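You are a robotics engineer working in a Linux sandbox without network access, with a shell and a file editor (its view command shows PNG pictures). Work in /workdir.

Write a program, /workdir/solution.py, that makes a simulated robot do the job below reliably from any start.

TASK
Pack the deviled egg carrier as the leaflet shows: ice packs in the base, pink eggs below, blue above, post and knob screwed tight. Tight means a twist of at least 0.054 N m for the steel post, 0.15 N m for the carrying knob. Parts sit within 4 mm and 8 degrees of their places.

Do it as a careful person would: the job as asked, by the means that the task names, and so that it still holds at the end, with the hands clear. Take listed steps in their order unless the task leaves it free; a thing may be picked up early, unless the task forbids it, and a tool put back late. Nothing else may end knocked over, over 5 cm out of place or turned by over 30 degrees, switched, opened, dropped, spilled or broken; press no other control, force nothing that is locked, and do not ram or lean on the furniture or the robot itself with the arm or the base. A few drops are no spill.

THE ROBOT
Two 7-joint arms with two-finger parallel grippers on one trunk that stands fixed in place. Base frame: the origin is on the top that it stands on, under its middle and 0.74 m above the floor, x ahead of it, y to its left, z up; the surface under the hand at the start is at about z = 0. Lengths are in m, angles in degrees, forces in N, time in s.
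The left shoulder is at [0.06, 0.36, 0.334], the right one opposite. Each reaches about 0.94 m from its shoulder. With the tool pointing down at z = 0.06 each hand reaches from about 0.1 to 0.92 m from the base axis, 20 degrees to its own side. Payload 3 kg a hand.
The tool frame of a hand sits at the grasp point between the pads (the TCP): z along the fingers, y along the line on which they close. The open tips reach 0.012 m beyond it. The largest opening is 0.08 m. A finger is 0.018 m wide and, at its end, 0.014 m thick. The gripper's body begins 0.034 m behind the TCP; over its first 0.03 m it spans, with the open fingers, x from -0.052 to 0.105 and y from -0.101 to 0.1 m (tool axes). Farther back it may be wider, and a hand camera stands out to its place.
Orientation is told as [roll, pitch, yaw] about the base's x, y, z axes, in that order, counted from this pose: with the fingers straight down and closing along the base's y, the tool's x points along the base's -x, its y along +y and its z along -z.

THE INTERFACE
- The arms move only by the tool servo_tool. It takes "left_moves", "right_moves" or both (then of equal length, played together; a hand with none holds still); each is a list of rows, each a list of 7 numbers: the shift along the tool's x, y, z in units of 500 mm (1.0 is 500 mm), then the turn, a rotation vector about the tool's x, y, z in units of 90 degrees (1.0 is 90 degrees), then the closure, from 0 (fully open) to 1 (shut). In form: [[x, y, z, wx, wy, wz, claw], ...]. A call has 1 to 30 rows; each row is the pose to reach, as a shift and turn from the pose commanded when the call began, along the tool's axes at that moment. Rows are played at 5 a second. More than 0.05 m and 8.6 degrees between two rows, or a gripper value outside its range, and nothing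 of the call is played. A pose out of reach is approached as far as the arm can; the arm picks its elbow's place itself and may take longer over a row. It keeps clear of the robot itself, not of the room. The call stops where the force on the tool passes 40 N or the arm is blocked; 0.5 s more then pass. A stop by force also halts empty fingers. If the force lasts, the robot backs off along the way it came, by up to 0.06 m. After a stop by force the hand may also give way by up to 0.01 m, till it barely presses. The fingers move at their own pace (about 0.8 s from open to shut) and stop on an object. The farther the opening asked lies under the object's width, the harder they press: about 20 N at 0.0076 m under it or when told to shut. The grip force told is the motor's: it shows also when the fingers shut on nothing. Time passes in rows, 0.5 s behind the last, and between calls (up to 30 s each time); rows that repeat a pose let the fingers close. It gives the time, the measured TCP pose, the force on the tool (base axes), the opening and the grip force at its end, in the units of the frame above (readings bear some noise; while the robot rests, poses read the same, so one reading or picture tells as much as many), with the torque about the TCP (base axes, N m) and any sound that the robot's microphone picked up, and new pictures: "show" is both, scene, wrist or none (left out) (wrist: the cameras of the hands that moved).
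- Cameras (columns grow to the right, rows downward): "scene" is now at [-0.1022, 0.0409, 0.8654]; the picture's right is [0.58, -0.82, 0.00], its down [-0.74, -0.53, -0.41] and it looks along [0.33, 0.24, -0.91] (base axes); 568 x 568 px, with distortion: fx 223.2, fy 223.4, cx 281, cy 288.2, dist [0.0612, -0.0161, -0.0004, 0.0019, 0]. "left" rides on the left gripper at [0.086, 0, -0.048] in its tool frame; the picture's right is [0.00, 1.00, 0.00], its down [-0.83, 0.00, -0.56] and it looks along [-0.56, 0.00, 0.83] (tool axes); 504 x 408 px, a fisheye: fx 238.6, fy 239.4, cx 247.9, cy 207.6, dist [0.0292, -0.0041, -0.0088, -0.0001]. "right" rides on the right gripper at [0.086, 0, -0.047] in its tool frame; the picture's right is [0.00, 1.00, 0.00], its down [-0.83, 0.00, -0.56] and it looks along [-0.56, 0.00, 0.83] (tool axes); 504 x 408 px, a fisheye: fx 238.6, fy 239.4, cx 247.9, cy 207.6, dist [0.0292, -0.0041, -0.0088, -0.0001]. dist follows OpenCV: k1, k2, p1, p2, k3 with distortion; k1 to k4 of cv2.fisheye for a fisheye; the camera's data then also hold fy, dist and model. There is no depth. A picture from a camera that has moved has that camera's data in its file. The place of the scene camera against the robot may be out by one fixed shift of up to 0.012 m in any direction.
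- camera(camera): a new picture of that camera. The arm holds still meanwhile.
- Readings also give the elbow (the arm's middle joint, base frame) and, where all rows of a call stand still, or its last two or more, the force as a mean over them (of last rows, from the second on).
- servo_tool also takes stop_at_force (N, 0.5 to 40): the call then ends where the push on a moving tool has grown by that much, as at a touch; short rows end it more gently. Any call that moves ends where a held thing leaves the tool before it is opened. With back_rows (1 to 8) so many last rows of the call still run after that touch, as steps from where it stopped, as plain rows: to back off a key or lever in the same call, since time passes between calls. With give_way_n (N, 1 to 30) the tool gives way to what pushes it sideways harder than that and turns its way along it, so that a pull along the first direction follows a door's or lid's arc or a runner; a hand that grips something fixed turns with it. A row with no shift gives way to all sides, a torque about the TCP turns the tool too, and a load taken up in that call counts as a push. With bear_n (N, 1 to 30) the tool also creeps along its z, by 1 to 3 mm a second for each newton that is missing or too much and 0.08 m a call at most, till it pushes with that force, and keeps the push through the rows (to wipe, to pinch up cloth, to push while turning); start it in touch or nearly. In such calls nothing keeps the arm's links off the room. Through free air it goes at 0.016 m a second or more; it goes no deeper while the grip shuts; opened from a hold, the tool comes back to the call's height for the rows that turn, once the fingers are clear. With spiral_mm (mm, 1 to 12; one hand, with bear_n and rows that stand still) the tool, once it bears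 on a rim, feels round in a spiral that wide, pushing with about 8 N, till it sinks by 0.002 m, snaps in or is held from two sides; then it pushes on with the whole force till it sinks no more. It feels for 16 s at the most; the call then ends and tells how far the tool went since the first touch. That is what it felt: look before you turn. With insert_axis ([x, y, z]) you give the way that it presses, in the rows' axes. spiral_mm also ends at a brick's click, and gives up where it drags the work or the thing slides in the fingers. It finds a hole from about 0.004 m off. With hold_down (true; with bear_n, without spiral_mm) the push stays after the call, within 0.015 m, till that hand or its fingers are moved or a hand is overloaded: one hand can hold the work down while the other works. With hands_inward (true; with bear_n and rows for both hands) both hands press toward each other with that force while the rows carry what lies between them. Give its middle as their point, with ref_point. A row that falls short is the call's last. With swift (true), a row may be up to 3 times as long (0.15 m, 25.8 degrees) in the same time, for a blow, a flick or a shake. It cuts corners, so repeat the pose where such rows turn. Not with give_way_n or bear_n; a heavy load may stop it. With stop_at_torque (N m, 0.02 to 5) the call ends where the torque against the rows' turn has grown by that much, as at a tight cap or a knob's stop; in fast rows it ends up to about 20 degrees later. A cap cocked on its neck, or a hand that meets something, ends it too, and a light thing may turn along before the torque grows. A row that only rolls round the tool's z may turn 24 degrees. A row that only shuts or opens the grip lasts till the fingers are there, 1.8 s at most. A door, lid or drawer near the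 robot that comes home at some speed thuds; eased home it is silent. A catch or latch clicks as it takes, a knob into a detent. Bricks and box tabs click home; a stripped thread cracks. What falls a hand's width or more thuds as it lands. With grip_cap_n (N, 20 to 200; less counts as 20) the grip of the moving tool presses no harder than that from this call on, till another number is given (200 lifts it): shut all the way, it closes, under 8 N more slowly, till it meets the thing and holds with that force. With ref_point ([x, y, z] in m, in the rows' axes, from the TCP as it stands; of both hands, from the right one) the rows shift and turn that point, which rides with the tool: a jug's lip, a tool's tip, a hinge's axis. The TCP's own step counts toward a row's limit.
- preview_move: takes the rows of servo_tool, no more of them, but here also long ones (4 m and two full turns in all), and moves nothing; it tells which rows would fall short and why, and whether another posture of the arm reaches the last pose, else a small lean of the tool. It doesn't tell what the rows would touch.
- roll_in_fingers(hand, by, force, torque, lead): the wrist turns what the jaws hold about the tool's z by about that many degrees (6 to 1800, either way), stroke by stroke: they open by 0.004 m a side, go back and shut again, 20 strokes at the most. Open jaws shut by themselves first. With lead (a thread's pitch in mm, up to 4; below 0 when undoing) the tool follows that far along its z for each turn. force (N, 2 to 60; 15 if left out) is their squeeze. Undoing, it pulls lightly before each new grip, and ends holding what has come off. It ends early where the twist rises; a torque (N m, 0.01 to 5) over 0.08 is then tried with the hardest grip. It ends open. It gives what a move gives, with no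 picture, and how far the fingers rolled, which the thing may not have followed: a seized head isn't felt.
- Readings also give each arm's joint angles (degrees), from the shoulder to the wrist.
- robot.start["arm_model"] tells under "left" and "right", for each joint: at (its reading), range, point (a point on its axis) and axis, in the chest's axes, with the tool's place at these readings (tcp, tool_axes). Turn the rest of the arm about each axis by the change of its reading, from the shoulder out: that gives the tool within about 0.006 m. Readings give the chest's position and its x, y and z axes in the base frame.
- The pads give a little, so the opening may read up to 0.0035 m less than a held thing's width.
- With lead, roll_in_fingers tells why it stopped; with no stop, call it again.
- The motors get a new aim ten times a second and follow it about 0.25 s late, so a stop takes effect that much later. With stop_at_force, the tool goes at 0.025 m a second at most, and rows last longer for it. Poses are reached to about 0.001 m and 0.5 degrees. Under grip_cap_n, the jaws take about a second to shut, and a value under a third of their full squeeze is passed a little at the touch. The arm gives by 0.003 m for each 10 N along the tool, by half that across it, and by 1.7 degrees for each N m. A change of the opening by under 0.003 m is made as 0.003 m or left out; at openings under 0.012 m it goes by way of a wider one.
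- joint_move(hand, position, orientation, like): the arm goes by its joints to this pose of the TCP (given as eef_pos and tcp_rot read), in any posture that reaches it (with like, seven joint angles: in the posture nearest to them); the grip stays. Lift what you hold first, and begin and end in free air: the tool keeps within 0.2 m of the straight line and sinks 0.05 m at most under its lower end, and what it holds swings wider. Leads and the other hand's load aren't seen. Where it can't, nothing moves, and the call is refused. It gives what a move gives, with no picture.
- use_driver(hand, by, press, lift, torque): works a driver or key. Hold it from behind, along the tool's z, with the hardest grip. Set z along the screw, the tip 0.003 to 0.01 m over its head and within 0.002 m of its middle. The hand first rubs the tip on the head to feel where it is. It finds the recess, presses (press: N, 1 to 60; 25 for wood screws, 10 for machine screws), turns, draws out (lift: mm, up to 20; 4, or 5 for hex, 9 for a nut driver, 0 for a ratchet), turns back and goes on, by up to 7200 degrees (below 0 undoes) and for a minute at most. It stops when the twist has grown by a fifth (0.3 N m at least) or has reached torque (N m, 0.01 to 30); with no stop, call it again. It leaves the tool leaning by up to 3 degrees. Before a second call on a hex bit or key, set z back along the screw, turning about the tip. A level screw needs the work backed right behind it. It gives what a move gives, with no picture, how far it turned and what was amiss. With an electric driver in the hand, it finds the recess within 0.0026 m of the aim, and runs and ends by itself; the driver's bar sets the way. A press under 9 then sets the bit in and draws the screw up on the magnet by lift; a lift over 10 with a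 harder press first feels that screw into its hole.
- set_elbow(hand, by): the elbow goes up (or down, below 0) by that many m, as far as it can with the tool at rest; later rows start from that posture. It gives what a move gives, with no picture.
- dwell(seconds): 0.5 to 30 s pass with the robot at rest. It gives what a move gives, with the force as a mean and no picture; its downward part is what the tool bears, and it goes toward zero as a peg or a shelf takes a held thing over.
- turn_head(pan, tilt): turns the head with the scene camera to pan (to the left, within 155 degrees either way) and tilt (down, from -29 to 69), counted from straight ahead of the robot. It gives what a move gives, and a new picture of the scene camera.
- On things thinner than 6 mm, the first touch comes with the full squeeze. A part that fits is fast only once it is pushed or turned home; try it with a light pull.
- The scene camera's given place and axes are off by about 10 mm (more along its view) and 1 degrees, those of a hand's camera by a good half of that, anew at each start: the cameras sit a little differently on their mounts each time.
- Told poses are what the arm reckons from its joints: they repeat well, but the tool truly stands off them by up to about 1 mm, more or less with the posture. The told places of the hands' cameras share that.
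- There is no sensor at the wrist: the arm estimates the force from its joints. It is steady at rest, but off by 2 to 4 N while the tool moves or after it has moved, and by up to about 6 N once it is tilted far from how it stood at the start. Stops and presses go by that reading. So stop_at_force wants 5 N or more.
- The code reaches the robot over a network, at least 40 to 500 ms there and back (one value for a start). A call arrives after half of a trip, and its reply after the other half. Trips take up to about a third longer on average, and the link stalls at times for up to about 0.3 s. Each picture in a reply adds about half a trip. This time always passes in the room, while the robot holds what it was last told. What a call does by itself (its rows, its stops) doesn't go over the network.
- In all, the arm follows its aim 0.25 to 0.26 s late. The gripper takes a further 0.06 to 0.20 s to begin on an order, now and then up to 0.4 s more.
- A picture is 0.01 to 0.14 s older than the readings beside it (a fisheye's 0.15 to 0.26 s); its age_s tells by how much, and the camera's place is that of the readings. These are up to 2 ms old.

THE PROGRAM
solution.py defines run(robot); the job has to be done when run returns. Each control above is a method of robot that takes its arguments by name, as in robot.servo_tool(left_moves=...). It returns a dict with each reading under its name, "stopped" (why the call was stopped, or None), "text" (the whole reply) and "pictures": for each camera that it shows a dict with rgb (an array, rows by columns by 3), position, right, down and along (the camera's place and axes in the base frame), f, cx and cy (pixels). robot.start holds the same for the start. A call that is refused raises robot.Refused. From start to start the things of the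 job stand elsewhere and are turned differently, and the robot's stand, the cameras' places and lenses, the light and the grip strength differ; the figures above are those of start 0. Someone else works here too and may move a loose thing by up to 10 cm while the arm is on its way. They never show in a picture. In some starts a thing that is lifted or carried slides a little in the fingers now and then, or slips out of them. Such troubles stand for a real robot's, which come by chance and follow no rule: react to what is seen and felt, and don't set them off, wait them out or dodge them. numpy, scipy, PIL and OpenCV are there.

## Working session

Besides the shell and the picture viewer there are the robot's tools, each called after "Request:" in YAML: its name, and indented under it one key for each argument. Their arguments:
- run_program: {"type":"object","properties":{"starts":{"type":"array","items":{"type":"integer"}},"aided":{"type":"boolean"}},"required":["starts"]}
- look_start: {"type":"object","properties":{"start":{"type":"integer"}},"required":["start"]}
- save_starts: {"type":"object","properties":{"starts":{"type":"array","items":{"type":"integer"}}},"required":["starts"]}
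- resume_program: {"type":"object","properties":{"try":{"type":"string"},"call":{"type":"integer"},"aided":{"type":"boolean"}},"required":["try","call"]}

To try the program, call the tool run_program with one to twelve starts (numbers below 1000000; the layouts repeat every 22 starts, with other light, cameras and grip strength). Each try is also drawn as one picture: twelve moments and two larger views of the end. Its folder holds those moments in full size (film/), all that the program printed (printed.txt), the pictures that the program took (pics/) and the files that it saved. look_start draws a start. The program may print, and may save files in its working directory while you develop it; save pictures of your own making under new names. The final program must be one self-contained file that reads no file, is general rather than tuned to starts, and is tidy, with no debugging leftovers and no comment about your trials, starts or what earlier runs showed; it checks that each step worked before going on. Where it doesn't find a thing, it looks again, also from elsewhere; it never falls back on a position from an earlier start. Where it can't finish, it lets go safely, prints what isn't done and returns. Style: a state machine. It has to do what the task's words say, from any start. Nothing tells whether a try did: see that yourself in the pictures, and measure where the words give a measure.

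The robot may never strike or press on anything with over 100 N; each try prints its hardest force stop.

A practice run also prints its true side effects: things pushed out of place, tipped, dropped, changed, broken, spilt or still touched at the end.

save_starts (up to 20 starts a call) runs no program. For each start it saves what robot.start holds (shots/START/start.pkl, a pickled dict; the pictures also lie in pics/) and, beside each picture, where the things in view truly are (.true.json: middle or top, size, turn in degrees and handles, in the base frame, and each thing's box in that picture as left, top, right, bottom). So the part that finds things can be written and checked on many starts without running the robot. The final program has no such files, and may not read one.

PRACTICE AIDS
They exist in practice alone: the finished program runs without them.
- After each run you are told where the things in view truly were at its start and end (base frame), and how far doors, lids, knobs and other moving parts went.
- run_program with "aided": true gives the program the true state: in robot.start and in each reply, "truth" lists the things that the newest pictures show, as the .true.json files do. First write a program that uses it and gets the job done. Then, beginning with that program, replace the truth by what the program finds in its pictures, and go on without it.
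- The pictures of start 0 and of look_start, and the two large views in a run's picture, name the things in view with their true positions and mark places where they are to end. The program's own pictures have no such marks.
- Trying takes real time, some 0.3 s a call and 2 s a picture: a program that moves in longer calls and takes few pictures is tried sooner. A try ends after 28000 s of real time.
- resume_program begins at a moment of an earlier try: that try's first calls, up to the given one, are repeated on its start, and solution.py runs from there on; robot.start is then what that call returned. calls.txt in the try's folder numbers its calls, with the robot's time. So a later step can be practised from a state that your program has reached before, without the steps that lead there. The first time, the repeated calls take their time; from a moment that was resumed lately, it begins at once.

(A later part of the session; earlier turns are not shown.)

View /workdir/v/a.png

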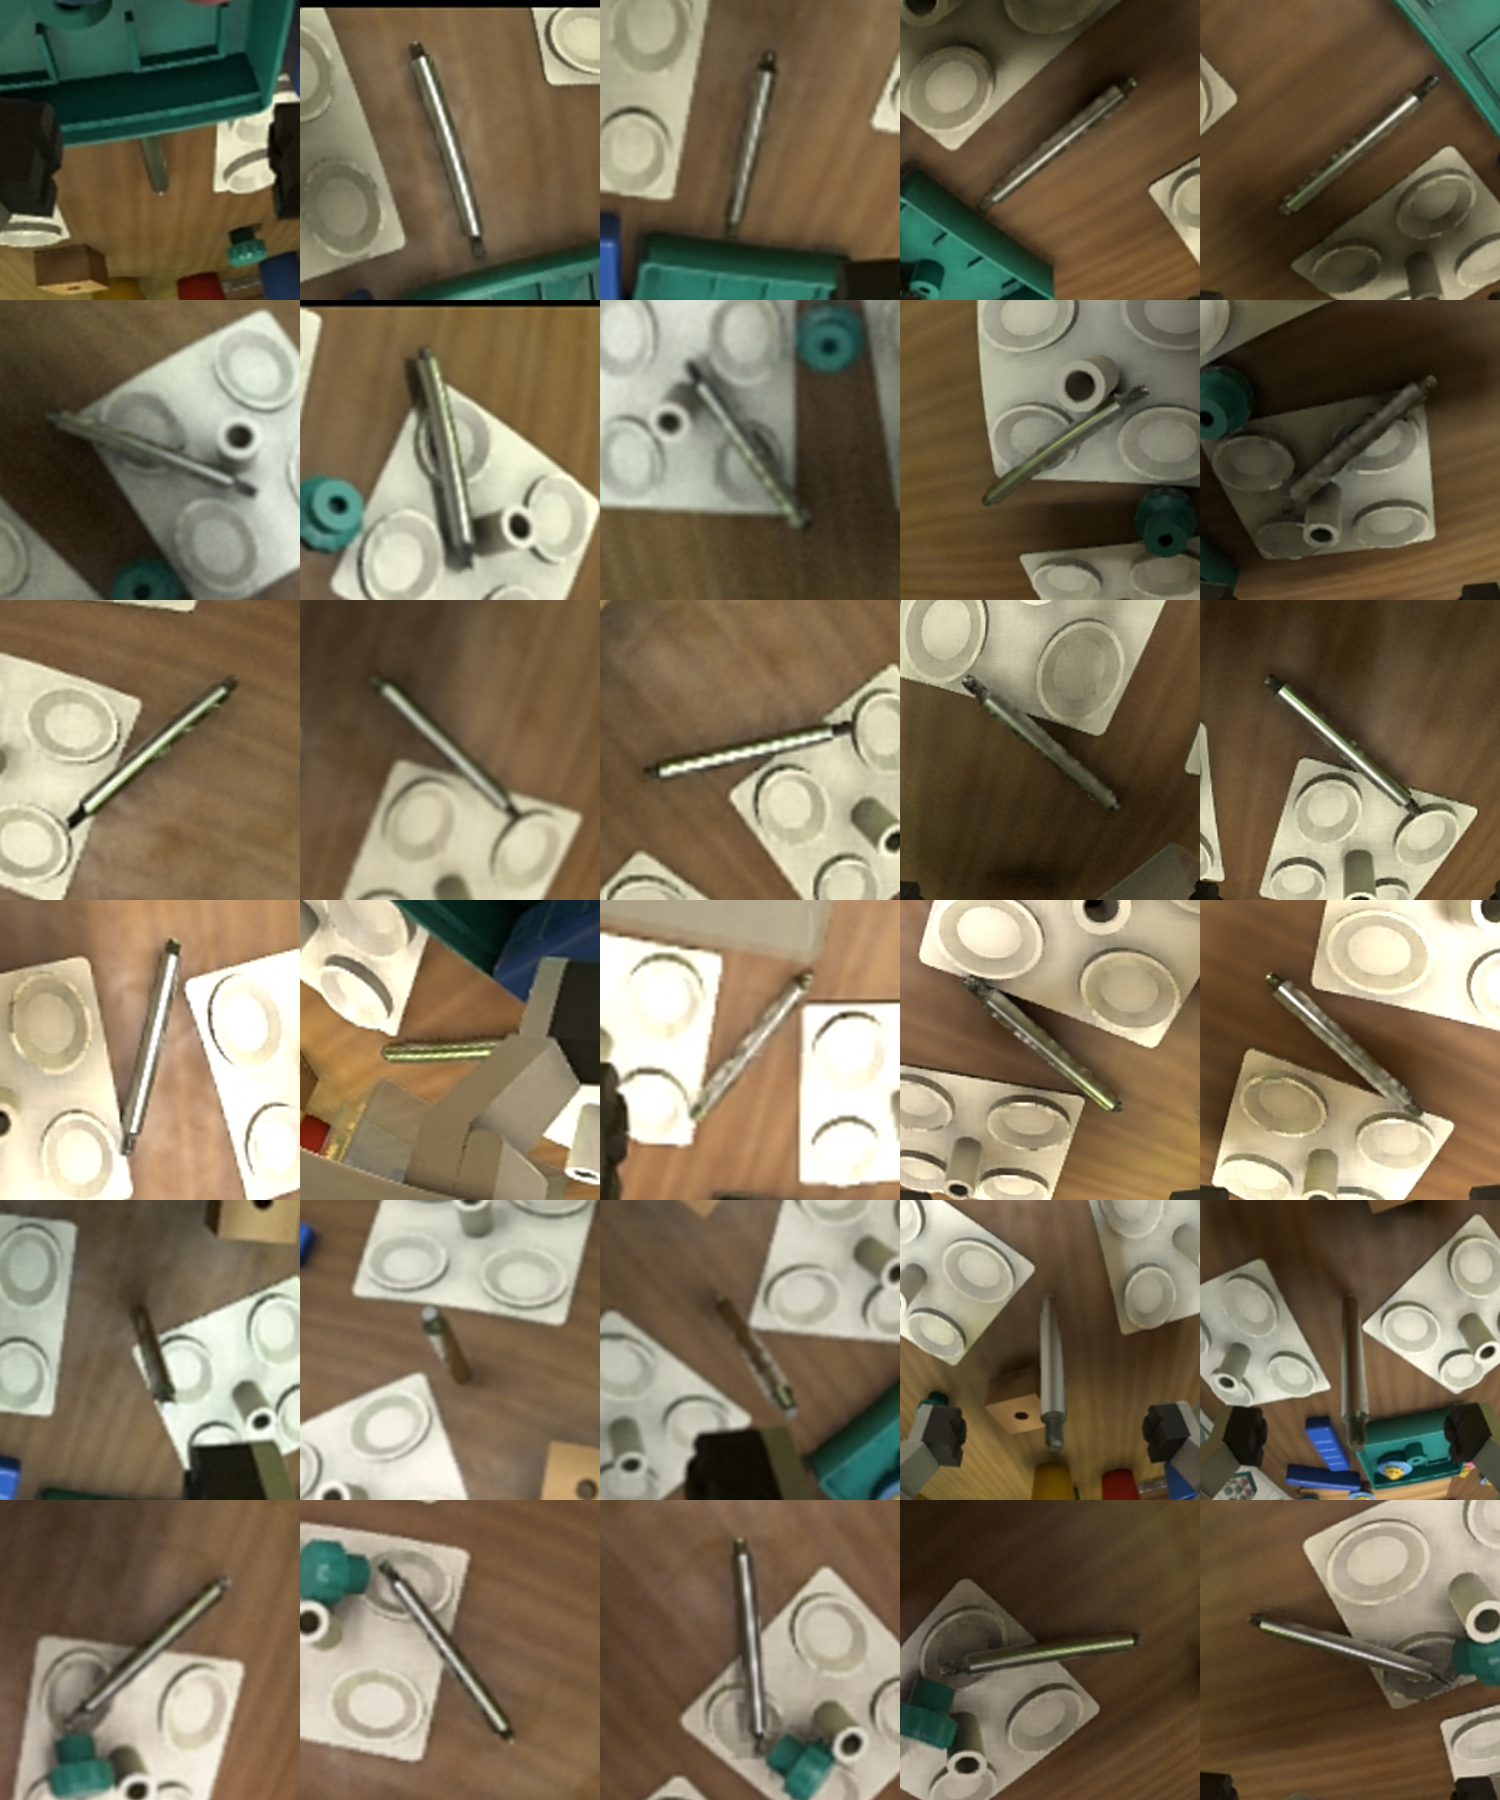

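```bash
cd /workdir && wc -l src/*.py && cat build.sh && cat src/k_job.py
```

```text
   209 src/a_arm.py
   173 src/b_room.py
   136 src/c_view.py
   111 src/d_parts.py
   300 src/e_find.py
   136 src/f_rig.py
   168 src/g_table.py
   415 src/h_plan.py
   160 src/i_steps.py
   296 src/j_work.py
   396 src/k_job.py
  2500 total
#!/bin/sh
cd /workdir; if [ "$1" = final ]; then cat src/*.py > solution.py; else cat src/*.py dev/rec.py > solution.py; fi; python3 -m pyflakes solution.py 2>/dev/null; python3 -c "import ast;ast.parse(open('solution.py').read())"; wc -l solution.py


# ---------------------------------------------------------------------------------------------------------------------
# The state machine
# ---------------------------------------------------------------------------------------------------------------------

TRIES = 7
MOVES = 24
THREAD_PITCH_MM = 1.25
SQUARE = 1.5
SKEWS = [pose(yaw=yaw) for yaw in (0, 7, -7, 14, -14)]


@dataclass(frozen=True)
class Thread:
    turns: int    # full turns after which it must have come home
    stop: float   # the twist in N m at which the running-in ends
    extra: float  # the further turn that makes it tight


THREADS = {POST: Thread(8, .1, 30), KNOB: Thread(12, .2, 60)}


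class Packer(Worker):
    """Each state is a method that returns the next state. Trouble in any of them leads to a recovery."""

    def __init__(self, robot):
        super().__init__(robot)
        self.step = None
        self.tuned = False
        self.failures = self.moves = 0  # since the job last got on

    def run(self):
        state = self.get_bearings
        while state:
            try:
                state = state()
            except Trouble as trouble:
                self.say(f'trouble in {state.__name__}: {trouble}')
                state = self.after_trouble(state, trouble)

    def after_trouble(self, state, trouble):
        self.failures += 1
        if state in (self.take, self.drag, self.put):
            landing = self.plan.put if state == self.put else self.plan.take
            self.planner.shunned.append((self.plan.hand, landing.tool))
            self.table.mishandled.add(self.plan.thing.kind)
        if state == self.give_up:
            return None
        if self.failures >= TRIES or not self.planner:
            return self.give_up
        return self.retry if isinstance(trouble, Setback) and self.tuned and self.failures % 2 else self.recover

    def say(self, words):
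        print(f'{self.rig.state["time"]:5.0f} s  {words}')

    def got_on(self, words):
        self.say(words)
        self.failures = self.moves = 0
        self.planner.shunned.clear()

    def pack(self, thing, step):
        seat = nearest_seat(thing, step, self.table)
        skew = wrapped(yaw_of(thing.frame) - yaw_of(seat), 180) if len(self.table.stack) == UPPER_TRAY else 0
        thing.frame = seat @ pose(yaw=skew)
        self.table.loose.remove(thing)
        self.table.stack.append(thing)
        self.got_on(f'{step.name} is in place')

    # Finding ---------------------------------------------------------------------------------------------------------

    def get_bearings(self):
        """Finds the walls, before any arm moves."""
        rig = self.rig
        views = [rig.view_of(hand, rig.state['pictures'][hand]) for hand in HANDS]
        for pan in (None, 35, 0, 65):
            if pan is not None:
                views.append(rig.view_of('scene', rig.call('turn_head', pan=pan, tilt=60)['pictures']['scene']))
            learn_wood(views)
            walls = find_walls(views)
            if walls is not None:
                break
        else:
            raise Trouble('the walls are not to be seen')
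        self.table = Table(walls - .012)
        for hand in HANDS:
            self.parked[hand] = Space(hand, self.table.walls, []).free_postures(pose(*PARKING[hand]) @ DOWN, .01)[0]
        self.planner = Planner(self.table, self.parked)
        return self.survey

    def survey(self):
        """Looks over the table with both hand cameras, and again from other sides while a part is missing."""
        table, views = self.table, []
        for _ in range(2):
            views += self.look_round()
            if not self.tuned:
                self.tune(views)
            missing = take_stock(views, table)
            if not missing:
                break
            self.say('not found: ' + ', '.join(kind.name for kind in missing))
        if BASE in missing:
            raise Trouble('the base is not to be found')
        for thing in table.loose:
            if toppled(thing.frame):
                self.inspect(thing, views)
        return self.choose

    def tune(self, views):
        """Learns how the hand cameras sit: from the survey's views, then also from close ones of base and trays."""
        table = self.table
        calibrate(views, shared_details(views))
        learn_wood(views)
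        walls = find_walls(views)
        table.walls = table.walls if walls is None else walls
        take_stock(views, table)
        if table.stack:
            things = [table.base, *table.lying(TRAY)]
            for hand in HANDS[::-1]:
                nearest = min(things, key=lambda thing: abs(np.hypot(*(thing.frame[:3, 3] - SHOULDER[hand])[:2]) - .45))
                views = views + self.circle(hand, nearest.frame, lean=0, distance=.22, count=3)
            calibrate(views, shared_details(views), things)
            self.tuned = True

    def choose(self):
        """Picks what is to be done next."""
        table, step = self.table, next_step(self.table)
        self.moves += 1
        if self.moves > MOVES:
            return self.give_up
        if table.stack[-1].kind in THREADS and not table.stack[-1].home:
            return self.screw
        if not step:
            return self.finish
        for thing in table.lying(step.kind):
            if sits(thing, step, table, strict=self.failures < 2):
                self.pack(thing, step)
                return self.choose
        if step.kind is COVER and not table.stack[UPPER_TRAY].home:
            return self.square_up
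        self.plan, self.step = next_move(self.planner, {hand: self.rig.joints(hand) for hand in HANDS})
        if self.plan is None:
            raise Trouble(f'no way is found to bring the {step.name} to its place')
        if self.step and step.kind is TRAY and any(thing.kind is PACK and not thing.home for thing in table.stack):
            return self.press
        return self.take if self.plan.grip.width else self.drag

    # Moving a thing --------------------------------------------------------------------------------------------------

    def take(self):
        """Looks at the thing from close by, then grips and lifts it."""
        rig, table, plan = self.rig, self.table, self.plan
        hand, thing, handling = plan.hand, plan.thing, HANDLING[plan.thing.kind]
        self.reach(hand, plan.take.hover, plan.grip.width + handling.play)
        change = SAME if toppled(thing.frame) else self.look_before_taking(hand, thing)
        tool = change @ plan.take.tool
        if apart(tool, plan.take.tool) > .006 or turn_between(tool, plan.take.tool) > 12:
            return self.choose
        self.approach(hand, tool)
        self.grip(hand, thing, plan.grip.width)
        self.taken_at = tool
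        self.lift(self.step.rise if self.step and astray(thing, table) else handling.rise)
        return self.put

    def look_before_taking(self, hand, thing):
        """How a thing under the hand has moved from where it was thought to be. The post is told by its block."""
        views = [self.rig.look(hand)]
        if thing.kind is not POST:
            return self.look_for(thing, views, FLAT if tilt_of(thing.frame) < 1 else FREE / 4)
        block = min(self.table.lying(BLOCK), key=lambda block: apart(block.frame, thing.frame))
        return self.table.note(thing, self.look_for(block, views) @ thing.frame)

    def put(self):
        """Carries the thing to its goal, aims by one picture of both, lowers it and lets go."""
        rig, table, plan, step = self.rig, self.table, self.plan, self.step
        hand, thing, space = plan.hand, plan.thing, self.loaded_space()
        self.travel(hand, self.viewpoint(space), space)
        self.check_hold()
        view, planned = rig.look(hand), np.linalg.inv(plan.grip.tool)
        in_tool, aim = self.in_hand(view), plan.put.tool @ planned
        if step:
            aim = self.look_for_guide(view) @ aim
        self.travel(hand, plan.put.raised, space)
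        tool = aim @ np.linalg.inv(planned if in_tool is None else in_tool)
        if not step:
            self.lower(tool, plan.goal.rise, .006)
        elif step.kind is PACK:
            self.slot_in(tool, aim, step.rise, step.slack)
        else:
            self.lower(tool, step.rise, step.slack)
            self.settle(tool, aim)
        table.note(thing, aim)
        self.let_go(hand, plan.grip.width + HANDLING[thing.kind].release)
        if step:
            return self.check
        if toppled(aim) or tilt_of(aim) > 9:
            self.say(f'{thing.kind.name} is turned over')
            return self.survey
        table.note(thing, level(aim, 0.))
        self.look_for(thing, [rig.look(hand)])
        self.say(f'{thing.kind.name} is set down elsewhere')
        return self.choose

    def drag(self):
        """Slides an ice pack along under shut fingers that bear on its top."""
        rig, plan = self.rig, self.plan
        hand, pack = plan.hand, plan.thing
        self.reach(hand, plan.take.hover, 0.)
        tool = self.look_for(pack, [rig.look(hand)]) @ plan.take.tool
        rig.glide(hand, tool @ pose(z=-.03))
        self.feel_to(hand, tool @ pose(z=.003))
        start = rig.tool(hand)
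        end = shifted(start, (plan.put.tool - plan.take.tool)[:3, 3])
        rig.slide(hand, [start] * 4 + [end] * 2, step=.002, bear_n=TOUCH, insert_axis=(-start[2, :3]).tolist())
        self.table.note(pack, shifted(pack.frame, (rig.tool(hand) - tool)[:3, 3]))
        self.let_go(hand, 0.)
        self.say('ice pack is slid along')
        if toppled(pack.frame):
            return self.survey
        self.look_for(pack, [rig.look(hand)])
        return self.choose

    def settle(self, tool, frame):
        """Brings a lowered part to rest on its seat before it is let go."""
        hand, kind = self.plan.hand, self.step.kind
        if len(self.table.stack) == LOWER_TRAY:
            self.work_in(hand, TRAY, frame, tool[2, 3])
        elif kind is COVER and self.rig.tool(hand)[2, 3] - tool[2, 3] > SEATED:
            if not self.work_in(hand, COVER, frame, tool[2, 3] + .002):
                raise Trouble('the cover stays on the rim of the base')
        elif kind is KNOB:
            self.turn(hand, 90, bear_n=5)

    def viewpoint(self, space):
        """The posture from which the hand's camera sees the goal: over it, or drawn back if the load would hide it."""
        plan = self.plan
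        if self.step and plan.thing.kind in (TRAY, COVER):
            over = tool_at(plan.hand, plan.put.raised)
            for back, up in itertools.product((.11, .08, .05), (.02, .06)):
                tool = shifted(over, pose(yaw=yaw_of(over))[:3, :3] @ (-back, 0, up))
                joints = nearest_posture(plan.hand, tool, plan.put.raised)
                if joints is not None and space.gap(joints) > .01:
                    return joints
        return plan.put.raised

    def look_for_guide(self, view):
        """How the part that the held thing goes on has moved. A view past a broad load only half counts."""
        guide = self.table.stack[self.step.guide]
        was = guide.frame
        if self.step.kind is COVER and sighted(guide, [view], self.table) is None:
            return SAME
        self.look_for(guide, [view])
        if self.step.kind in (TRAY, COVER) and apart(was, guide.frame) < .004 and turn_between(was, guide.frame) < 2.5:
            self.table.note(guide, between(was, guide.frame, [.5])[0])
        return guide.frame @ np.linalg.inv(was)

    def check(self):
        """Looks whether the thing that was let go sits in its place: a broad or doubtful one from further sides too."""
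        table, step, thing, hand = self.table, self.step, self.plan.thing, self.plan.hand
        if thing.kind in (POST, COVER, KNOB):
            self.pack(thing, step)
            return self.choose
        views = [self.rig.look(hand)]
        if thing.kind is TRAY or not (self.look_at_seat(views) and sits(thing, step, table, strict=True)):
            if not self.look_at_seat(views + self.circle(hand, table.base.frame, *(5, .22) * (thing.kind in EGGS))):
                raise Trouble(f'the {step.name} is not seen in its place')
        if not sits(thing, step, table, strict=self.failures < 2):
            raise Setback(f'the {step.name} does not sit right')
        return self.choose

    def look_at_seat(self, views):
        """Takes note of how the thing that was let go lies on the carrier. Tells if it is seen."""
        table, step, thing = self.table, self.step, self.plan.thing
        thing.frame = nearest_seat(thing, step, table)
        thing.frame = self.look_for(table.stack[step.guide], views) @ thing.frame
        doubt = FREE / ((4, 4, 4, 1, 1, 4) if thing.kind in EGGS else 4)
        seen = sighted(thing, views, table, doubt, turns=SKEWS if thing.kind is TRAY else [SAME],
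                       least=.7 if len(views) == 1 else .35)
        if seen is not None:
            thing.frame = seen
        return seen is not None

    # Work on the carrier ---------------------------------------------------------------------------------------------

    def press(self):
        """Feels with shut fingers whether an ice pack is down between its brackets, and works it in."""
        pack = next(thing for thing in self.table.stack if thing.kind is PACK and not thing.home)
        hand, landing = self.planner.upright_over(pack, ON_PACK, 0.)
        self.reach(hand, landing.hover, 0.)
        tool = self.look_for(self.table.base, [self.rig.look(hand)]) @ landing.tool
        self.rig.glide(hand, tool @ pose(z=-.025))
        self.feel_to(hand, tool @ pose(z=.002))
        down = self.rig.tool(hand)[2, 3] - tool[2, 3] < SEATED / 2
        pack.home = down or self.work_in(hand, PACK, pack.frame, tool[2, 3])
        self.let_go(hand, 0.)
        if not pack.home:
            raise Setback('an ice pack stays caught on an edge')
        return self.choose

    def square_up(self):
        """Looks how the upper tray lies over the base, and turns it square so that the cover goes over both."""
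        table, tray, grip = self.table, self.table.stack[UPPER_TRAY], HANDLING[TRAY].grips[0]
        opening = grip.width + HANDLING[TRAY].release
        hand, landing = self.planner.upright_over(tray, grip.tool[2, 3] + .004, opening)
        views = self.circle(hand, table.base.frame)
        change = self.look_for(table.base, views, turns=SKEWS[:3])
        seen = sighted(tray, views, table, turns=SKEWS)
        if seen is None:
            raise Trouble('the upper tray is not seen')
        table.note(tray, pose(*tray.frame[:3, 3], yaw_of(seen)), alone=True)
        skew = wrapped(yaw_of(seen) - yaw_of(table.base.frame), 180)
        tray.home = abs(skew) < SQUARE * (1 + self.moves / 6)
        if not tray.home:
            self.reach(hand, landing.hover, opening)
            self.approach(hand, change @ landing.tool)
            self.grip(hand, tray, grip.width)
            self.turn(hand, skew)
            self.let_go(hand, opening)
            table.note(tray, tray.frame @ pose(yaw=-skew), alone=True)
        return self.choose

    def screw(self):
        """Runs the post or the knob in till it stops at once when tried again, then turns it tight."""
        rig, table, thing = self.rig, self.table, self.table.stack[-1]
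        thread, handling = THREADS[thing.kind], HANDLING[thing.kind]
        grip = handling.grips[0]
        opening = grip.width + handling.play
        hand, landing = self.planner.upright_over(thing, grip.tool[2, 3] + .004, opening)
        self.reach(hand, landing.hover, opening)
        guide = table.stack[STEPS[len(table.stack) - 2].guide]
        tool = self.look_for(guide, [rig.look(hand)]) @ landing.tool
        self.approach(hand, tool)
        rig.set_opening(hand, 0.)
        if abs(rig.opening(hand) - grip.width) > .004:
            table.stack.remove(thing)
            raise Trouble(f'the {thing.kind.name} does not stand on its thread')
        turned = 0.
        while turned < 360 * thread.turns:
            reply = rig.call('roll_in_fingers', hand=hand, by=720, force=15, torque=thread.stop, lead=THREAD_PITCH_MM)
            turned += max(reply['fingers rolled'], 90)
            tool[:3, 3] = rig.tool(hand)[:3, 3]
            rig.set_opening(hand, opening)
            rig.swing(hand, nearest_posture(hand, tool, landing.hover, 180))
            if reply['stopped'] and reply['fingers rolled'] < 30:
                break
        else:
            raise Trouble(f'the {thing.kind.name} does not come home')
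        self.grip(hand, thing, grip.width)
        self.turn(hand, thread.extra, bear_n=8)
        self.let_go(hand, opening)
        thing.home = True
        self.got_on(f'{thing.kind.name} is tight')
        self.look_for(guide, [rig.look(hand)], turns=SKEWS)
        return self.choose

    # Ending ----------------------------------------------------------------------------------------------------------

    def finish(self):
        """Looks whether the knob has come down on the cover, and takes the hands away."""
        table, knob = self.table, self.table.stack[-1]
        views = self.circle(min(HANDS, key=lambda hand: self.rig.tool(hand)[2, 3]), table.base.frame)
        self.look_for(table.base, views, turns=SKEWS)
        seen = sighted(knob, views, table, FREE / 4)
        if seen is None or seen[2, 3] > knob.frame[2, 3] + TOLERANCE:
            knob.home = False
            raise Setback('the knob is not seen down on the cover')
        for hand in HANDS:
            self.park(hand)
        self.say('the carrier is packed')

    def retry(self):
        """Puts back what is held and draws the hands clear."""
        if self.taken_at is not None:
            self.put_back()
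        self.draw_back()
        return self.choose

    def recover(self):
        """The same, but then looks at the table afresh."""
        self.retry()
        for tray in self.table.stack[UPPER_TRAY:UPPER_TRAY + 1]:
            tray.home = False
        return self.survey

    def give_up(self):
        stack = self.table.stack if self.table else []
        undone = [f'tightening the {thing.kind.name}' for thing in stack if thing.kind in THREADS and not thing.home]
        self.say('not done: ' + ', '.join(undone + [step.name for step in STEPS[max(len(stack) - 1, 0):]]))
        if self.planner:
            self.retry()
            for hand in HANDS:
                self.park(hand)


def run(robot):
    Packer(robot).run()
```

```bash
cd /workdir && cat src/g_table.py
```

```text
# ---------------------------------------------------------------------------------------------------------------------
# What is known about the table
# ---------------------------------------------------------------------------------------------------------------------

STOCK = {BASE: 1, TRAY: 2, COVER: 1, PACK: 2, KNOB: 1, BOARD: 1, PINK: 4, BLUE: 4, BLOCK: 1}
PARTS = (PACK, TRAY, PINK, BLUE, COVER, KNOB)
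POST_IN_BLOCK = pose(z=.004)
RAISED = .003


@dataclass(eq=False)
class Thing:
    kind: Kind
    frame: np.ndarray
    home: bool = False  # whether it is known to sit right, or to be tight


class Table:
    """The walls, the things that lie loose, and the stack: the carrier's base with all that is packed on it."""

    def __init__(self, walls):
        self.walls = walls
        self.stands, self.clutter, self.loose, self.stack = [], [], [], []
        self.mishandled = set()  # the kinds of which one may have been dropped

    @property
    def base(self):
        return self.stack[0]

    @property
    def top(self):
        return [thing for thing in self.stack if thing.kind in (BASE, TRAY, COVER)][-1]

    def things(self, without=()):
        return [thing for thing in self.loose + self.stack if thing not in without]

    def lying(self, kind):
        return [thing for thing in self.loose if thing.kind is kind]

    def boxes(self, without=()):
        filled = [each for thing in self.things(without) for each in boxes_of(thing.kind, thing.frame)]
        return self.stands + self.clutter + filled

    def note(self, thing, frame, alone=False):
        """Takes note of a thing's new pose and gives the change. The stack moves as one, or from that part upward."""
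        change = frame @ np.linalg.inv(thing.frame)
        for each in self.stack[self.stack.index(thing) * alone:] if thing in self.stack else [thing]:
            each.frame = change @ each.frame
        return change

    def level_at(self, frame):
        """The height of what a small thing stands on: the board or the table."""
        boards = [boxes_of(BOARD, board.frame)[0] for board in self.lying(BOARD)]
        return max([0.] + [each[6] for each in boards if plan_distance(frame[:3, 3], np.array(each))[0] < 0])


def level(frame, height=None):
    return pose(frame[0, 3], frame[1, 3], frame[2, 3] if height is None else height, yaw_of(frame))


def fills(thing, points):
    """Which points lie in a thing or at its surface."""
    own = carried(np.linalg.inv(thing.frame), points)
    return np.any([(plan_distance(own, np.array([0, 0, 0, half_x, half_y, corner]))[0] < .002)
                   & (own[..., 2] > -.002) & (own[..., 2] < top + .002)
                   for half_x, half_y, top, corner in thing.kind.tiers], 0)


def hidden_by(things):
    """A test of which points a view cannot see for the things in front of them."""
    def hidden(view, points):
        lines = points[:, None] + np.linspace(0, 1, 50)[:, None] ** 1.5 * (view.place - points)[:, None]
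        out = np.zeros(len(points), bool)
        for thing in things:
            if np.linalg.norm(lines - thing.frame[:3, 3], axis=-1).min() < .15:
                inside = fills(thing, lines)
                out |= inside.any(1) & ~inside[:, 0]
        return out
    return hidden


def sighted(thing, views, table, doubt=FLAT, pivot=SAME, turns=(SAME,), least=.35):
    """A thing's pose as some views show it, or None if it is not where it is thought to be, turned in one of some ways.

    The doubt and the turns are counted along the axes of a pivot, which is a pose in the thing's frame.
    """
    fall, hidden = fall_of(thing.kind, thing.frame), hidden_by(table.things([thing]))
    pivot = fall.ground if fall and pivot is SAME else pivot
    back = np.linalg.inv(pivot)
    pieces = [(carried(back, points), look, roughness) for points, look, roughness in (fall or thing.kind).outlines]
    trials = [fit(pieces, thing.frame @ pivot @ turn, views, doubt, hidden=hidden) for turn in turns]
    frame, agreement, count = max(trials, key=lambda trial: trial[1])
    return frame @ back if agreement > least and count > 10 else None


def find_stack(views, table):
    """Finds the partly packed carrier again by its topmost broad part, where it was or nearby. Tells if it did."""
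    top = table.top
    was, middle = top.frame, top.frame[:3, 3]
    xs, ys = (np.arange(each - .25, each + .25, CELL) for each in middle[:2])
    guesses = [guess @ pose(yaw=yaw) for guess, _ in candidates(top.kind, views, xs, ys, 3, middle[2])
               for yaw in (range(0, 180, 15) if top.kind is COVER else (0,))]
    best, most = was, .35
    for guess in [was] + guesses:
        table.note(top, pose(*guess[:3, 3], yaw_of(was) + wrapped(yaw_of(guess) - yaw_of(was), 180)))
        hidden = hidden_by([thing for thing in table.stack if thing is not top])
        frame, agreement, count = fit(top.kind.outlines, top.frame, views_of(views, guess), FLAT, hidden=hidden)
        if agreement > most and count > 30:
            best, most = frame, agreement + .1 * (guess is was)
    table.note(top, best)
    return best is not was


def find_fallen(kind, views, table, xs, ys):
    """A thing that has fallen onto others, so that it lies higher or leans, or that has toppled; or None."""
    solid = [thing for thing in table.things() if thing.kind is not BASE]
    taken, middle = np.array(ROBOT_FEET + table.stands), np.array([[0, 0, kind.tiers[0][2] / 2]])

    def new(frame):
        point = carried(frame, middle)
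        return (point[0, 2] > .004 and apart(frame, table.base.frame) < SPREAD
                and plan_distance(point, taken)[0].min() > 0 and not any(fills(thing, point)[0] for thing in solid))

    highest = table.top.frame[2, 3] + table.top.kind.tiers[0][2] + .02
    trials = [pin_dropped(kind, guess, views) for floor in np.arange(0, highest, .017)
              for guess, _ in candidates(kind, views, xs, ys, STOCK[kind] + 3, floor) if new(guess)]
    frame, agreement = max([(None, 0.)] + [trial for trial in trials if new(trial[0])], key=lambda trial: trial[1])
    return Thing(kind, frame) if agreement > (.38 if kind is PACK else .45) else None


def settled(thing, views, table):
    """A thing's pose, set flat on what it stands on unless it clearly leans, is toppled or lies on something else."""
    kind, views = thing.kind, views_of(views, thing.frame)
    if kind in table.mishandled and toppled(frame := pin_dropped(kind, level(thing.frame), views)[0]):
        return frame
    if kind in EGGS:
        flat = level(thing.frame, table.level_at(thing.frame))
        return thing.frame if tilt_of(thing.frame) > 18 else fit(kind.outlines, flat, views, FLAT)[0]
    free = fit(kind.outlines, thing.frame, views, freedom(kind), (8, 6, 5, 3, 2, 2))[0]
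    return free if free[2, 3] > RAISED else thing.frame


def take_stock(views, table):
    """Finds all that is not yet packed, and what else is in the way. Gives the kinds of which some are missing."""
    xs, ys = np.arange(-.05, table.walls[0], CELL), np.arange(-.55, table.walls[1], CELL)
    table.stands, table.clutter, table.loose = find_stands(views, table.walls), [], []
    missing = [BASE] if table.stack and not find_stack(views, table) else []
    post_is_loose = not any(thing.kind is POST for thing in table.stack)
    for kind, count in STOCK.items():
        count -= sum(thing.kind is kind for thing in table.stack)
        taken = ROBOT_FEET + (table.stands if kind is BOARD else table.boxes(table.lying(BOARD)))
        found = [Thing(kind, frame) for frame in find(kind, views, xs, ys, count, taken, *table.stack[:1])] if count else []
        (table.stack if kind is BASE else table.loose).extend(found)
        if kind in PARTS and table.stack:
            for thing in found:
                thing.frame = settled(thing, views, table)
            while len(found) < count and (fallen := find_fallen(kind, views, table, xs, ys)):
                table.mishandled.add(kind)
                found.append(fallen)
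                table.loose.append(fallen)
        if len(found) < count and (kind not in (BOARD, BLOCK) or post_is_loose):
            missing.append(kind)
    if post_is_loose:
        table.loose += [Thing(POST, block.frame @ POST_IN_BLOCK) for block in table.lying(BLOCK)]
    table.clutter = find_clutter(views, table.walls, ROBOT_FEET + table.boxes())
    return missing
```

```bash
cd /workdir && cat src/j_work.py
```

```text
# ---------------------------------------------------------------------------------------------------------------------
# Going about, looking and handling
# ---------------------------------------------------------------------------------------------------------------------

PARKING = {'left': (.42, .33, .6), 'right': (.42, -.5, .6)}
# The survey's views: x, share of the way across an arm's strip of the table, turn, lean and distance of the camera.
SURVEY = ((.2, 1, 0, 32, .4), (.42, 1, -70, 15, .36), (.36, .5, -150, 15, .4),
          (.2, 0, -60, 30, .38), (.42, 0, 70, 15, .36), (.5, .5, 0, 0, .36))
# Changes to a view that is out of reach, the least first: x, y, turn, lean, distance.
VIEW_CHANGES = np.array(sorted(itertools.product((0, .05, .1), (0, -.05, -.1), (0, 25, -25, 50, -50), (0, -12, 12), (0, .05)),
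                               key=lambda change: np.abs(change) @ (20, 20, 1 / 25, 1 / 12, 20)))
EGG_SQUEEZES = (.003, .003, .003, .004, .005)
SEATED = .0018
IN_HAND = np.array([.003, .0015, .003, .005, .06, .04])
TIPS = [pose(pitch=pitch) for pitch in (0, 4, -4)]
ROUND_ABOUT = [radius * np.array([np.cos(turn), np.sin(turn), 0]) for radius, phase in ((.0011, 0), (.0022, 30))
               for turn in np.radians(np.array([0, 180, 60, 240, 120, 300]) + phase)]


@dataclass(frozen=True)
class Sway:
    """How a part that has caught on an edge is moved about till it drops."""
    sizes: tuple   # along its length, across it, and turned
    cycles: tuple  # how often each of these goes to and fro in one round
    force: float


SWAYS = {PACK: Sway((.0022, .0012, 0), (1, 4, 0), 7), TRAY: Sway((.002, .002, 1.5), (3, 4, 2), 3),
         COVER: Sway((.0004, .0004, 2.5), (4, 5, 1), 3)}


class Worker:
    """The skills that the steps of the job are made of."""

    def __init__(self, robot):
        self.rig = Rig(robot)
        self.table = self.planner = None
        self.parked = {}
        self.plan = self.taken_at = None  # the move at hand, and where its thing was gripped while that is held
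        self.rounds = 0

    # Going about -----------------------------------------------------------------------------------------------------

    def free_space(self, hand, blanket=False):
        """The room for an empty hand. Under a blanket, all of the table counts as taken."""
        walls = self.table.walls
        boxes = [box(pose(.45, .3), .35, 1.2, .14), box(pose(walls[0] - .1, .3), .1, 1.2, .14, slope=STAND_SLOPE)]
        return Space(hand, walls, self.table.boxes() + (boxes if blanket or not self.table.stack else []),
                     self.rig.joints(OTHER[hand]), self.rig.opening(hand))

    def loaded_space(self):
        plan = self.plan
        return self.planner.loaded_space(plan.hand, plan.thing, np.linalg.inv(plan.grip.tool), plan.grip.width)

    def travel(self, hand, joints, space):
        if np.abs(self.rig.joints(hand) - joints).max() < 2:
            return
        way = space.low_route(self.rig.joints(hand), joints)
        if way is None:
            raise Setback(f'the {hand} arm finds no free way')
        for stop in way:
            self.rig.swing(hand, stop)

    def park(self, hand):
        if np.abs(self.rig.joints(hand) - self.parked[hand]).max() > 8:
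            self.travel(hand, self.parked[hand], self.free_space(hand))

    def reach(self, hand, joints, opening):
        self.park(OTHER[hand])
        if abs(self.rig.opening(hand) - opening) > .002:
            self.rig.set_opening(hand, opening)
        self.travel(hand, joints, self.free_space(hand))

    # Looking ---------------------------------------------------------------------------------------------------------

    def view_from(self, space, target, heading, lean, distance, changes=VIEW_CHANGES):
        """A view of a point from about that side, in a list; or none if the arm does not get there."""
        rig, hand = self.rig, space.hand
        for dx, dy, more_turn, more_lean, farther in changes:
            tool = rig.aim(hand, target + (dx, dy, 0), heading + more_turn, lean + more_lean, distance + farther)
            options = space.free_postures(tool, .01) if space.tool_gap(tool[None])[0] > .01 else []
            options = [joints for joints in options if strain(joints) < 1.6]
            if options:
                with contextlib.suppress(Setback):
                    self.travel(hand, min(options, key=lambda each: strain(each) + np.abs(each - rig.joints(hand)).max() / 200), space)
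                    return [rig.look(hand)]
        return []

    def look_round(self):
        """Views of the whole table from above. Each round takes them from other sides."""
        views, (shift, swerve) = [], ((0, 0), (-.05, 60), (.05, -60))[self.rounds % 3]
        self.rounds += 1
        for hand, near, far, side in (('left', .2, self.table.walls[1] - .22, 1), ('right', .1, -.24, -1)):
            self.park(OTHER[hand])
            space = self.free_space(hand, blanket=True)
            for x, share, turn, lean, distance in SURVEY:
                target = np.array([x + shift, near + share * (far - near), 0])
                heading = np.degrees(np.arctan2(*(target - SHOULDER[hand])[1::-1])) + side * turn + swerve
                views += self.view_from(space, target, heading, lean, distance)
        return views

    def circle(self, hand, frame, lean=-18, distance=.3, count=2):
        """Close views of a box-like thing from beyond its corners, opposite ones first."""
        self.park(OTHER[hand])
        if self.rig.opening(hand) < .06:
            self.rig.set_opening(hand, .07)
        space, views = self.free_space(hand), []
        facing = yaw_of(self.rig.tool(hand) @ DOWN)
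        heading = facing + wrapped(yaw_of(frame) + 45 - facing, 90)
        changes = VIEW_CHANGES[~VIEW_CHANGES[:, :2].any(1)] * (1, 1, .4, .6, 1)
        for turn in (0, 180, 90, 270):
            if len(views) < count:
                views += self.view_from(space, frame[:3, 3] + (0, 0, .03), heading + turn, lean, distance, changes)
        return views

    def inspect(self, thing, views):
        """Takes note of how a part that seems toppled lies, from close views round it and some earlier ones."""
        middle = thing.frame @ pose(z=thing.kind.tiers[0][2] / 2)
        lowest = carried(thing.frame, thing.kind.outlines[0][0])[:, 2].min()
        close = self.circle(handier(middle), middle, lean=-5, distance=.19, count=4)
        thing.frame = pin_dropped(thing.kind, level(middle, max(lowest, 0.)), views + close)[0]

    def look_for(self, thing, views, doubt=FLAT, turns=(SAME,)):
        """Takes note of where some views show a thing, and gives the change from where it was thought to be."""
        frame = sighted(thing, views, self.table, doubt, turns=turns)
        if frame is None:
            raise Trouble(f'the {thing.kind.name} is not where it was')
        return self.table.note(thing, frame)

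    def in_hand(self, view):
        """The held thing's pose in the tool's frame, or None if a view does not show it there.

        The grip tells that pose better than the camera does, least of all a height, so only a clear slip counts.
        """
        plan, tool, kind = self.plan, self.rig.tool(self.plan.hand), self.plan.thing.kind
        gripped = tool @ np.linalg.inv(plan.grip.tool)
        self.table.note(plan.thing, gripped)
        pivot = pose(*plan.grip.tool[:3, 3], yaw_of(plan.grip.tool @ pose(yaw=90)) - 90)
        doubt = IN_HAND * (1, 1, 1, 1, 1, 1 if kind.turns else .001)
        turns = TIPS if kind in (TRAY, COVER) else [SAME]
        held = sighted(plan.thing, [view], self.table, doubt, pivot, turns)
        if held is not None and abs((np.linalg.inv(gripped @ pivot) @ held @ pivot)[2, 3]) < .005:
            held = sighted(plan.thing, [view], self.table, doubt * (1, 1, .1, 1, 1, 1), pivot, turns)
        if held is None:
            return None
        slipped = np.linalg.norm(((held - gripped) @ pivot)[:3, 3]) > .003 or turn_between(held, gripped) > 3.2
        return np.linalg.inv(tool) @ (held if slipped and kind is not POST else gripped)

    # Handling --------------------------------------------------------------------------------------------------------

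    def feel_to(self, hand, tool):
        """Moves the tool to a pose or till it touches something, and gives how far it stayed from that pose.

        The arm's own friction can pass for a touch, so a stop only counts once a further try gets no nearer.
        """
        left = np.linalg.norm((self.rig.tool(hand) - tool)[:3, 3])
        for attempt in range(4):
            near = between(tool, self.rig.tool(hand), [min(1., .006 / max(left, 1e-6))])[0]
            stopped = self.rig.slide(hand, [near, tool], step=(.015, .0021), stop_at_force=TOUCH)
            left, before = np.linalg.norm((self.rig.tool(hand) - tool)[:3, 3]), left
            if not stopped or left < .002 or (attempt and left > before - .001):
                break
        return left

    def approach(self, hand, tool):
        self.rig.glide(hand, tool @ pose(z=-.035))
        if self.feel_to(hand, tool) > .004:
            raise (Trouble if self.rig.state['stopped'] else Setback)('the fingers did not get down to the grip')

    def grip(self, hand, thing, width):
        """Closes the fingers: firmly on a hard thing, and on an egg only till they press lightly."""
        if thing.kind in EGGS:
            held = any(self.pinch(hand, width - squeeze) for squeeze in EGG_SQUEEZES)
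        else:
            self.rig.set_opening(hand, 0.)
            held = abs(self.rig.opening(hand) - width) < .004
        if not held:
            raise Trouble(f'the fingers did not close on the {thing.kind.name}')

    def pinch(self, hand, opening):
        """Closes the fingers in one go from free air and lets them come to rest. Tells if they press on something."""
        rig = self.rig
        if rig.opening(hand) < opening + .008:
            rig.set_opening(hand, opening + .013)
        rig.set_opening(hand, opening)
        readings = [rig.opening(hand)]
        while len(readings) < 3 or (np.ptp(readings[-3:]) > .0005 and len(readings) < 9):
            rig.call('dwell', seconds=.5)
            readings.append(rig.opening(hand))
        rig.asked[hand] = min(opening, rig.opening(hand) + .0005)
        return rig.opening(hand) < opening + .0008 and rig.pinching(hand)

    def check_hold(self):
        rig, plan = self.rig, self.plan
        if plan.thing.kind in EGGS:
            held = rig.pinching(plan.hand) or self.in_hand(rig.look(plan.hand)) is not None
        else:
            held = abs(rig.opening(plan.hand) - plan.grip.width) < .004
        if not held:
            self.taken_at = None
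            raise Trouble(f'the {plan.thing.kind.name} has slipped out of the fingers')

    def lift(self, height):
        top = shifted(self.rig.tool(self.plan.hand), (0, 0, height))
        for _ in range(2):
            stopped = self.rig.slide(self.plan.hand, [top], step=.01)
            self.check_hold()
            if not stopped:
                return
        raise Trouble(f'the lift was stopped: {stopped}')

    def lower(self, tool, rise, slack):
        """Lowers the held thing till the tool is at a pose.

        A close-fitting thing that catches is tried round about, and then as if it had tipped in the fingers.
        """
        rig, hand, thing = self.rig, self.plan.hand, self.plan.thing
        fitted = thing.kind not in (*EGGS, PACK)
        for tip in TIPS if fitted else [SAME]:
            here = rig.tool(hand)
            rig.slide(hand, [shifted(here, (0, 0, max(tool[2, 3] + rise - here[2, 3], 0))), shifted(tool @ tip, (0, 0, rise))])
            for offset in [np.zeros(3)] + ROUND_ABOUT * fitted:
                if offset.any():
                    above = shifted(rig.tool(hand), (0, 0, .004))
                    rig.slide(hand, [above, shifted(tool @ tip, offset + (0, 0, above[2, 3] - tool[2, 3]))])
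                self.feel_to(hand, shifted(tool @ tip, offset - (0, 0, .003 * fitted)))
                if rig.tool(hand)[2, 3] - tool[2, 3] < slack:
                    return
                self.check_hold()
        raise Trouble(f'the {thing.kind.name} does not go down into its place')

    def slot_in(self, tool, frame, rise, slack):
        """Lowers an ice pack to a pose between its tight brackets, which then settle its place.

        Its long end goes down first and is pushed against its bracket; then the pack is levelled and its lower edge
        pushed against the inner brackets. The light base gives way to what is too much.
        """
        length = frame[:3, 0] * -np.sign(self.plan.grip.tool[0, 3])
        inward = np.append(frame[:2, 2], 0) / np.hypot(*frame[:2, 2])
        end = frame[:3, 3] + PACK.tiers[0][0] * length
        dip = np.eye(4)
        dip[:3, :3] = Rotation.from_rotvec(np.cross((0, 0, 1), length) * np.radians(4)).as_matrix()
        dipped = shifted(dip @ shifted(tool, -end), end + (0, 0, .0012))
        self.lower(shifted(dipped, -.003 * length), rise, slack)
        way = [shifted(dipped, .0035 * length), shifted(tool, .0028 * length + (0, 0, .0008)),
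               shifted(tool, .0028 * length + .0038 * inward + (0, 0, .0008))]
        self.rig.slide(self.plan.hand, [stop for stop in way for _ in range(3)], step=.002, stop_at_force=2 * TOUCH)

    def work_in(self, hand, kind, frame, height):
        """Bears down on a part at a pose and sways it ever more, till it drops. Tells if the tool came down to a height."""
        rig, middle, sway = self.rig, self.rig.tool(hand), SWAYS[kind]
        phases = np.linspace(0, 2 * np.pi, 28)[1:, None] * sway.cycles
        for scale in (1, 2, 3.2):
            middle[2, 3] = rig.tool(hand)[2, 3]
            pivot = pose(*middle[:3, 3], yaw_of(frame))
            way = [pivot @ pose(x, y, 0, yaw) @ np.linalg.inv(pivot) @ middle
                   for x, y, yaw in scale * np.sin(phases) * sway.sizes]
            rig.slide(hand, way + [middle] * 2, bear_n=sway.force, insert_axis=(-middle[2, :3]).tolist())
            if rig.tool(hand)[2, 3] - height < SEATED:
                return True
        return False

    def turn(self, hand, degrees, **options):
        """Turns what the fingers hold clockwise about the tool's axis."""
        self.rig.slide(hand, [self.rig.tool(hand) @ pose(yaw=degrees)], **options)

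    def let_go(self, hand, opening):
        self.rig.set_opening(hand, opening)
        self.taken_at = None
        tool = self.rig.tool(hand)
        self.rig.slide(hand, [tool @ pose(z=-.03)], step=.01)
        self.rig.glide(hand, tool @ pose(z=-HOVER))

    def put_back(self):
        """Sets the held thing down where it was taken."""
        rig, plan, tool = self.rig, self.plan, self.taken_at
        hand, handling = plan.hand, HANDLING[plan.thing.kind]
        self.check_hold()
        for landing in (plan.put, plan.take):
            here, clear = rig.tool(hand), tool_at(hand, landing.raised)
            if apart(here, clear) < .02 and here[2, 3] < clear[2, 3] - .005:
                rig.slide(hand, [shifted(here, (0, 0, clear[2, 3] - here[2, 3]))], step=.01)
        self.travel(hand, plan.take.raised, self.loaded_space())
        self.lower(tool, handling.rise, .008)
        self.table.note(plan.thing, tool @ np.linalg.inv(plan.grip.tool))
        self.let_go(hand, plan.grip.width + handling.release)

    def draw_back(self):
        """Opens and raises a hand that is down among the things."""
        rig = self.rig
        for hand in HANDS:
            if self.free_space(hand).tool_gap(rig.tool(hand)[None])[0] < TRAVEL_MARGIN:
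                rig.set_opening(hand, rig.opening(hand) + .01)
                rig.slide(hand, [rig.tool(hand) @ pose(z=-.04)], stop_at_force=2 * TOUCH)
```

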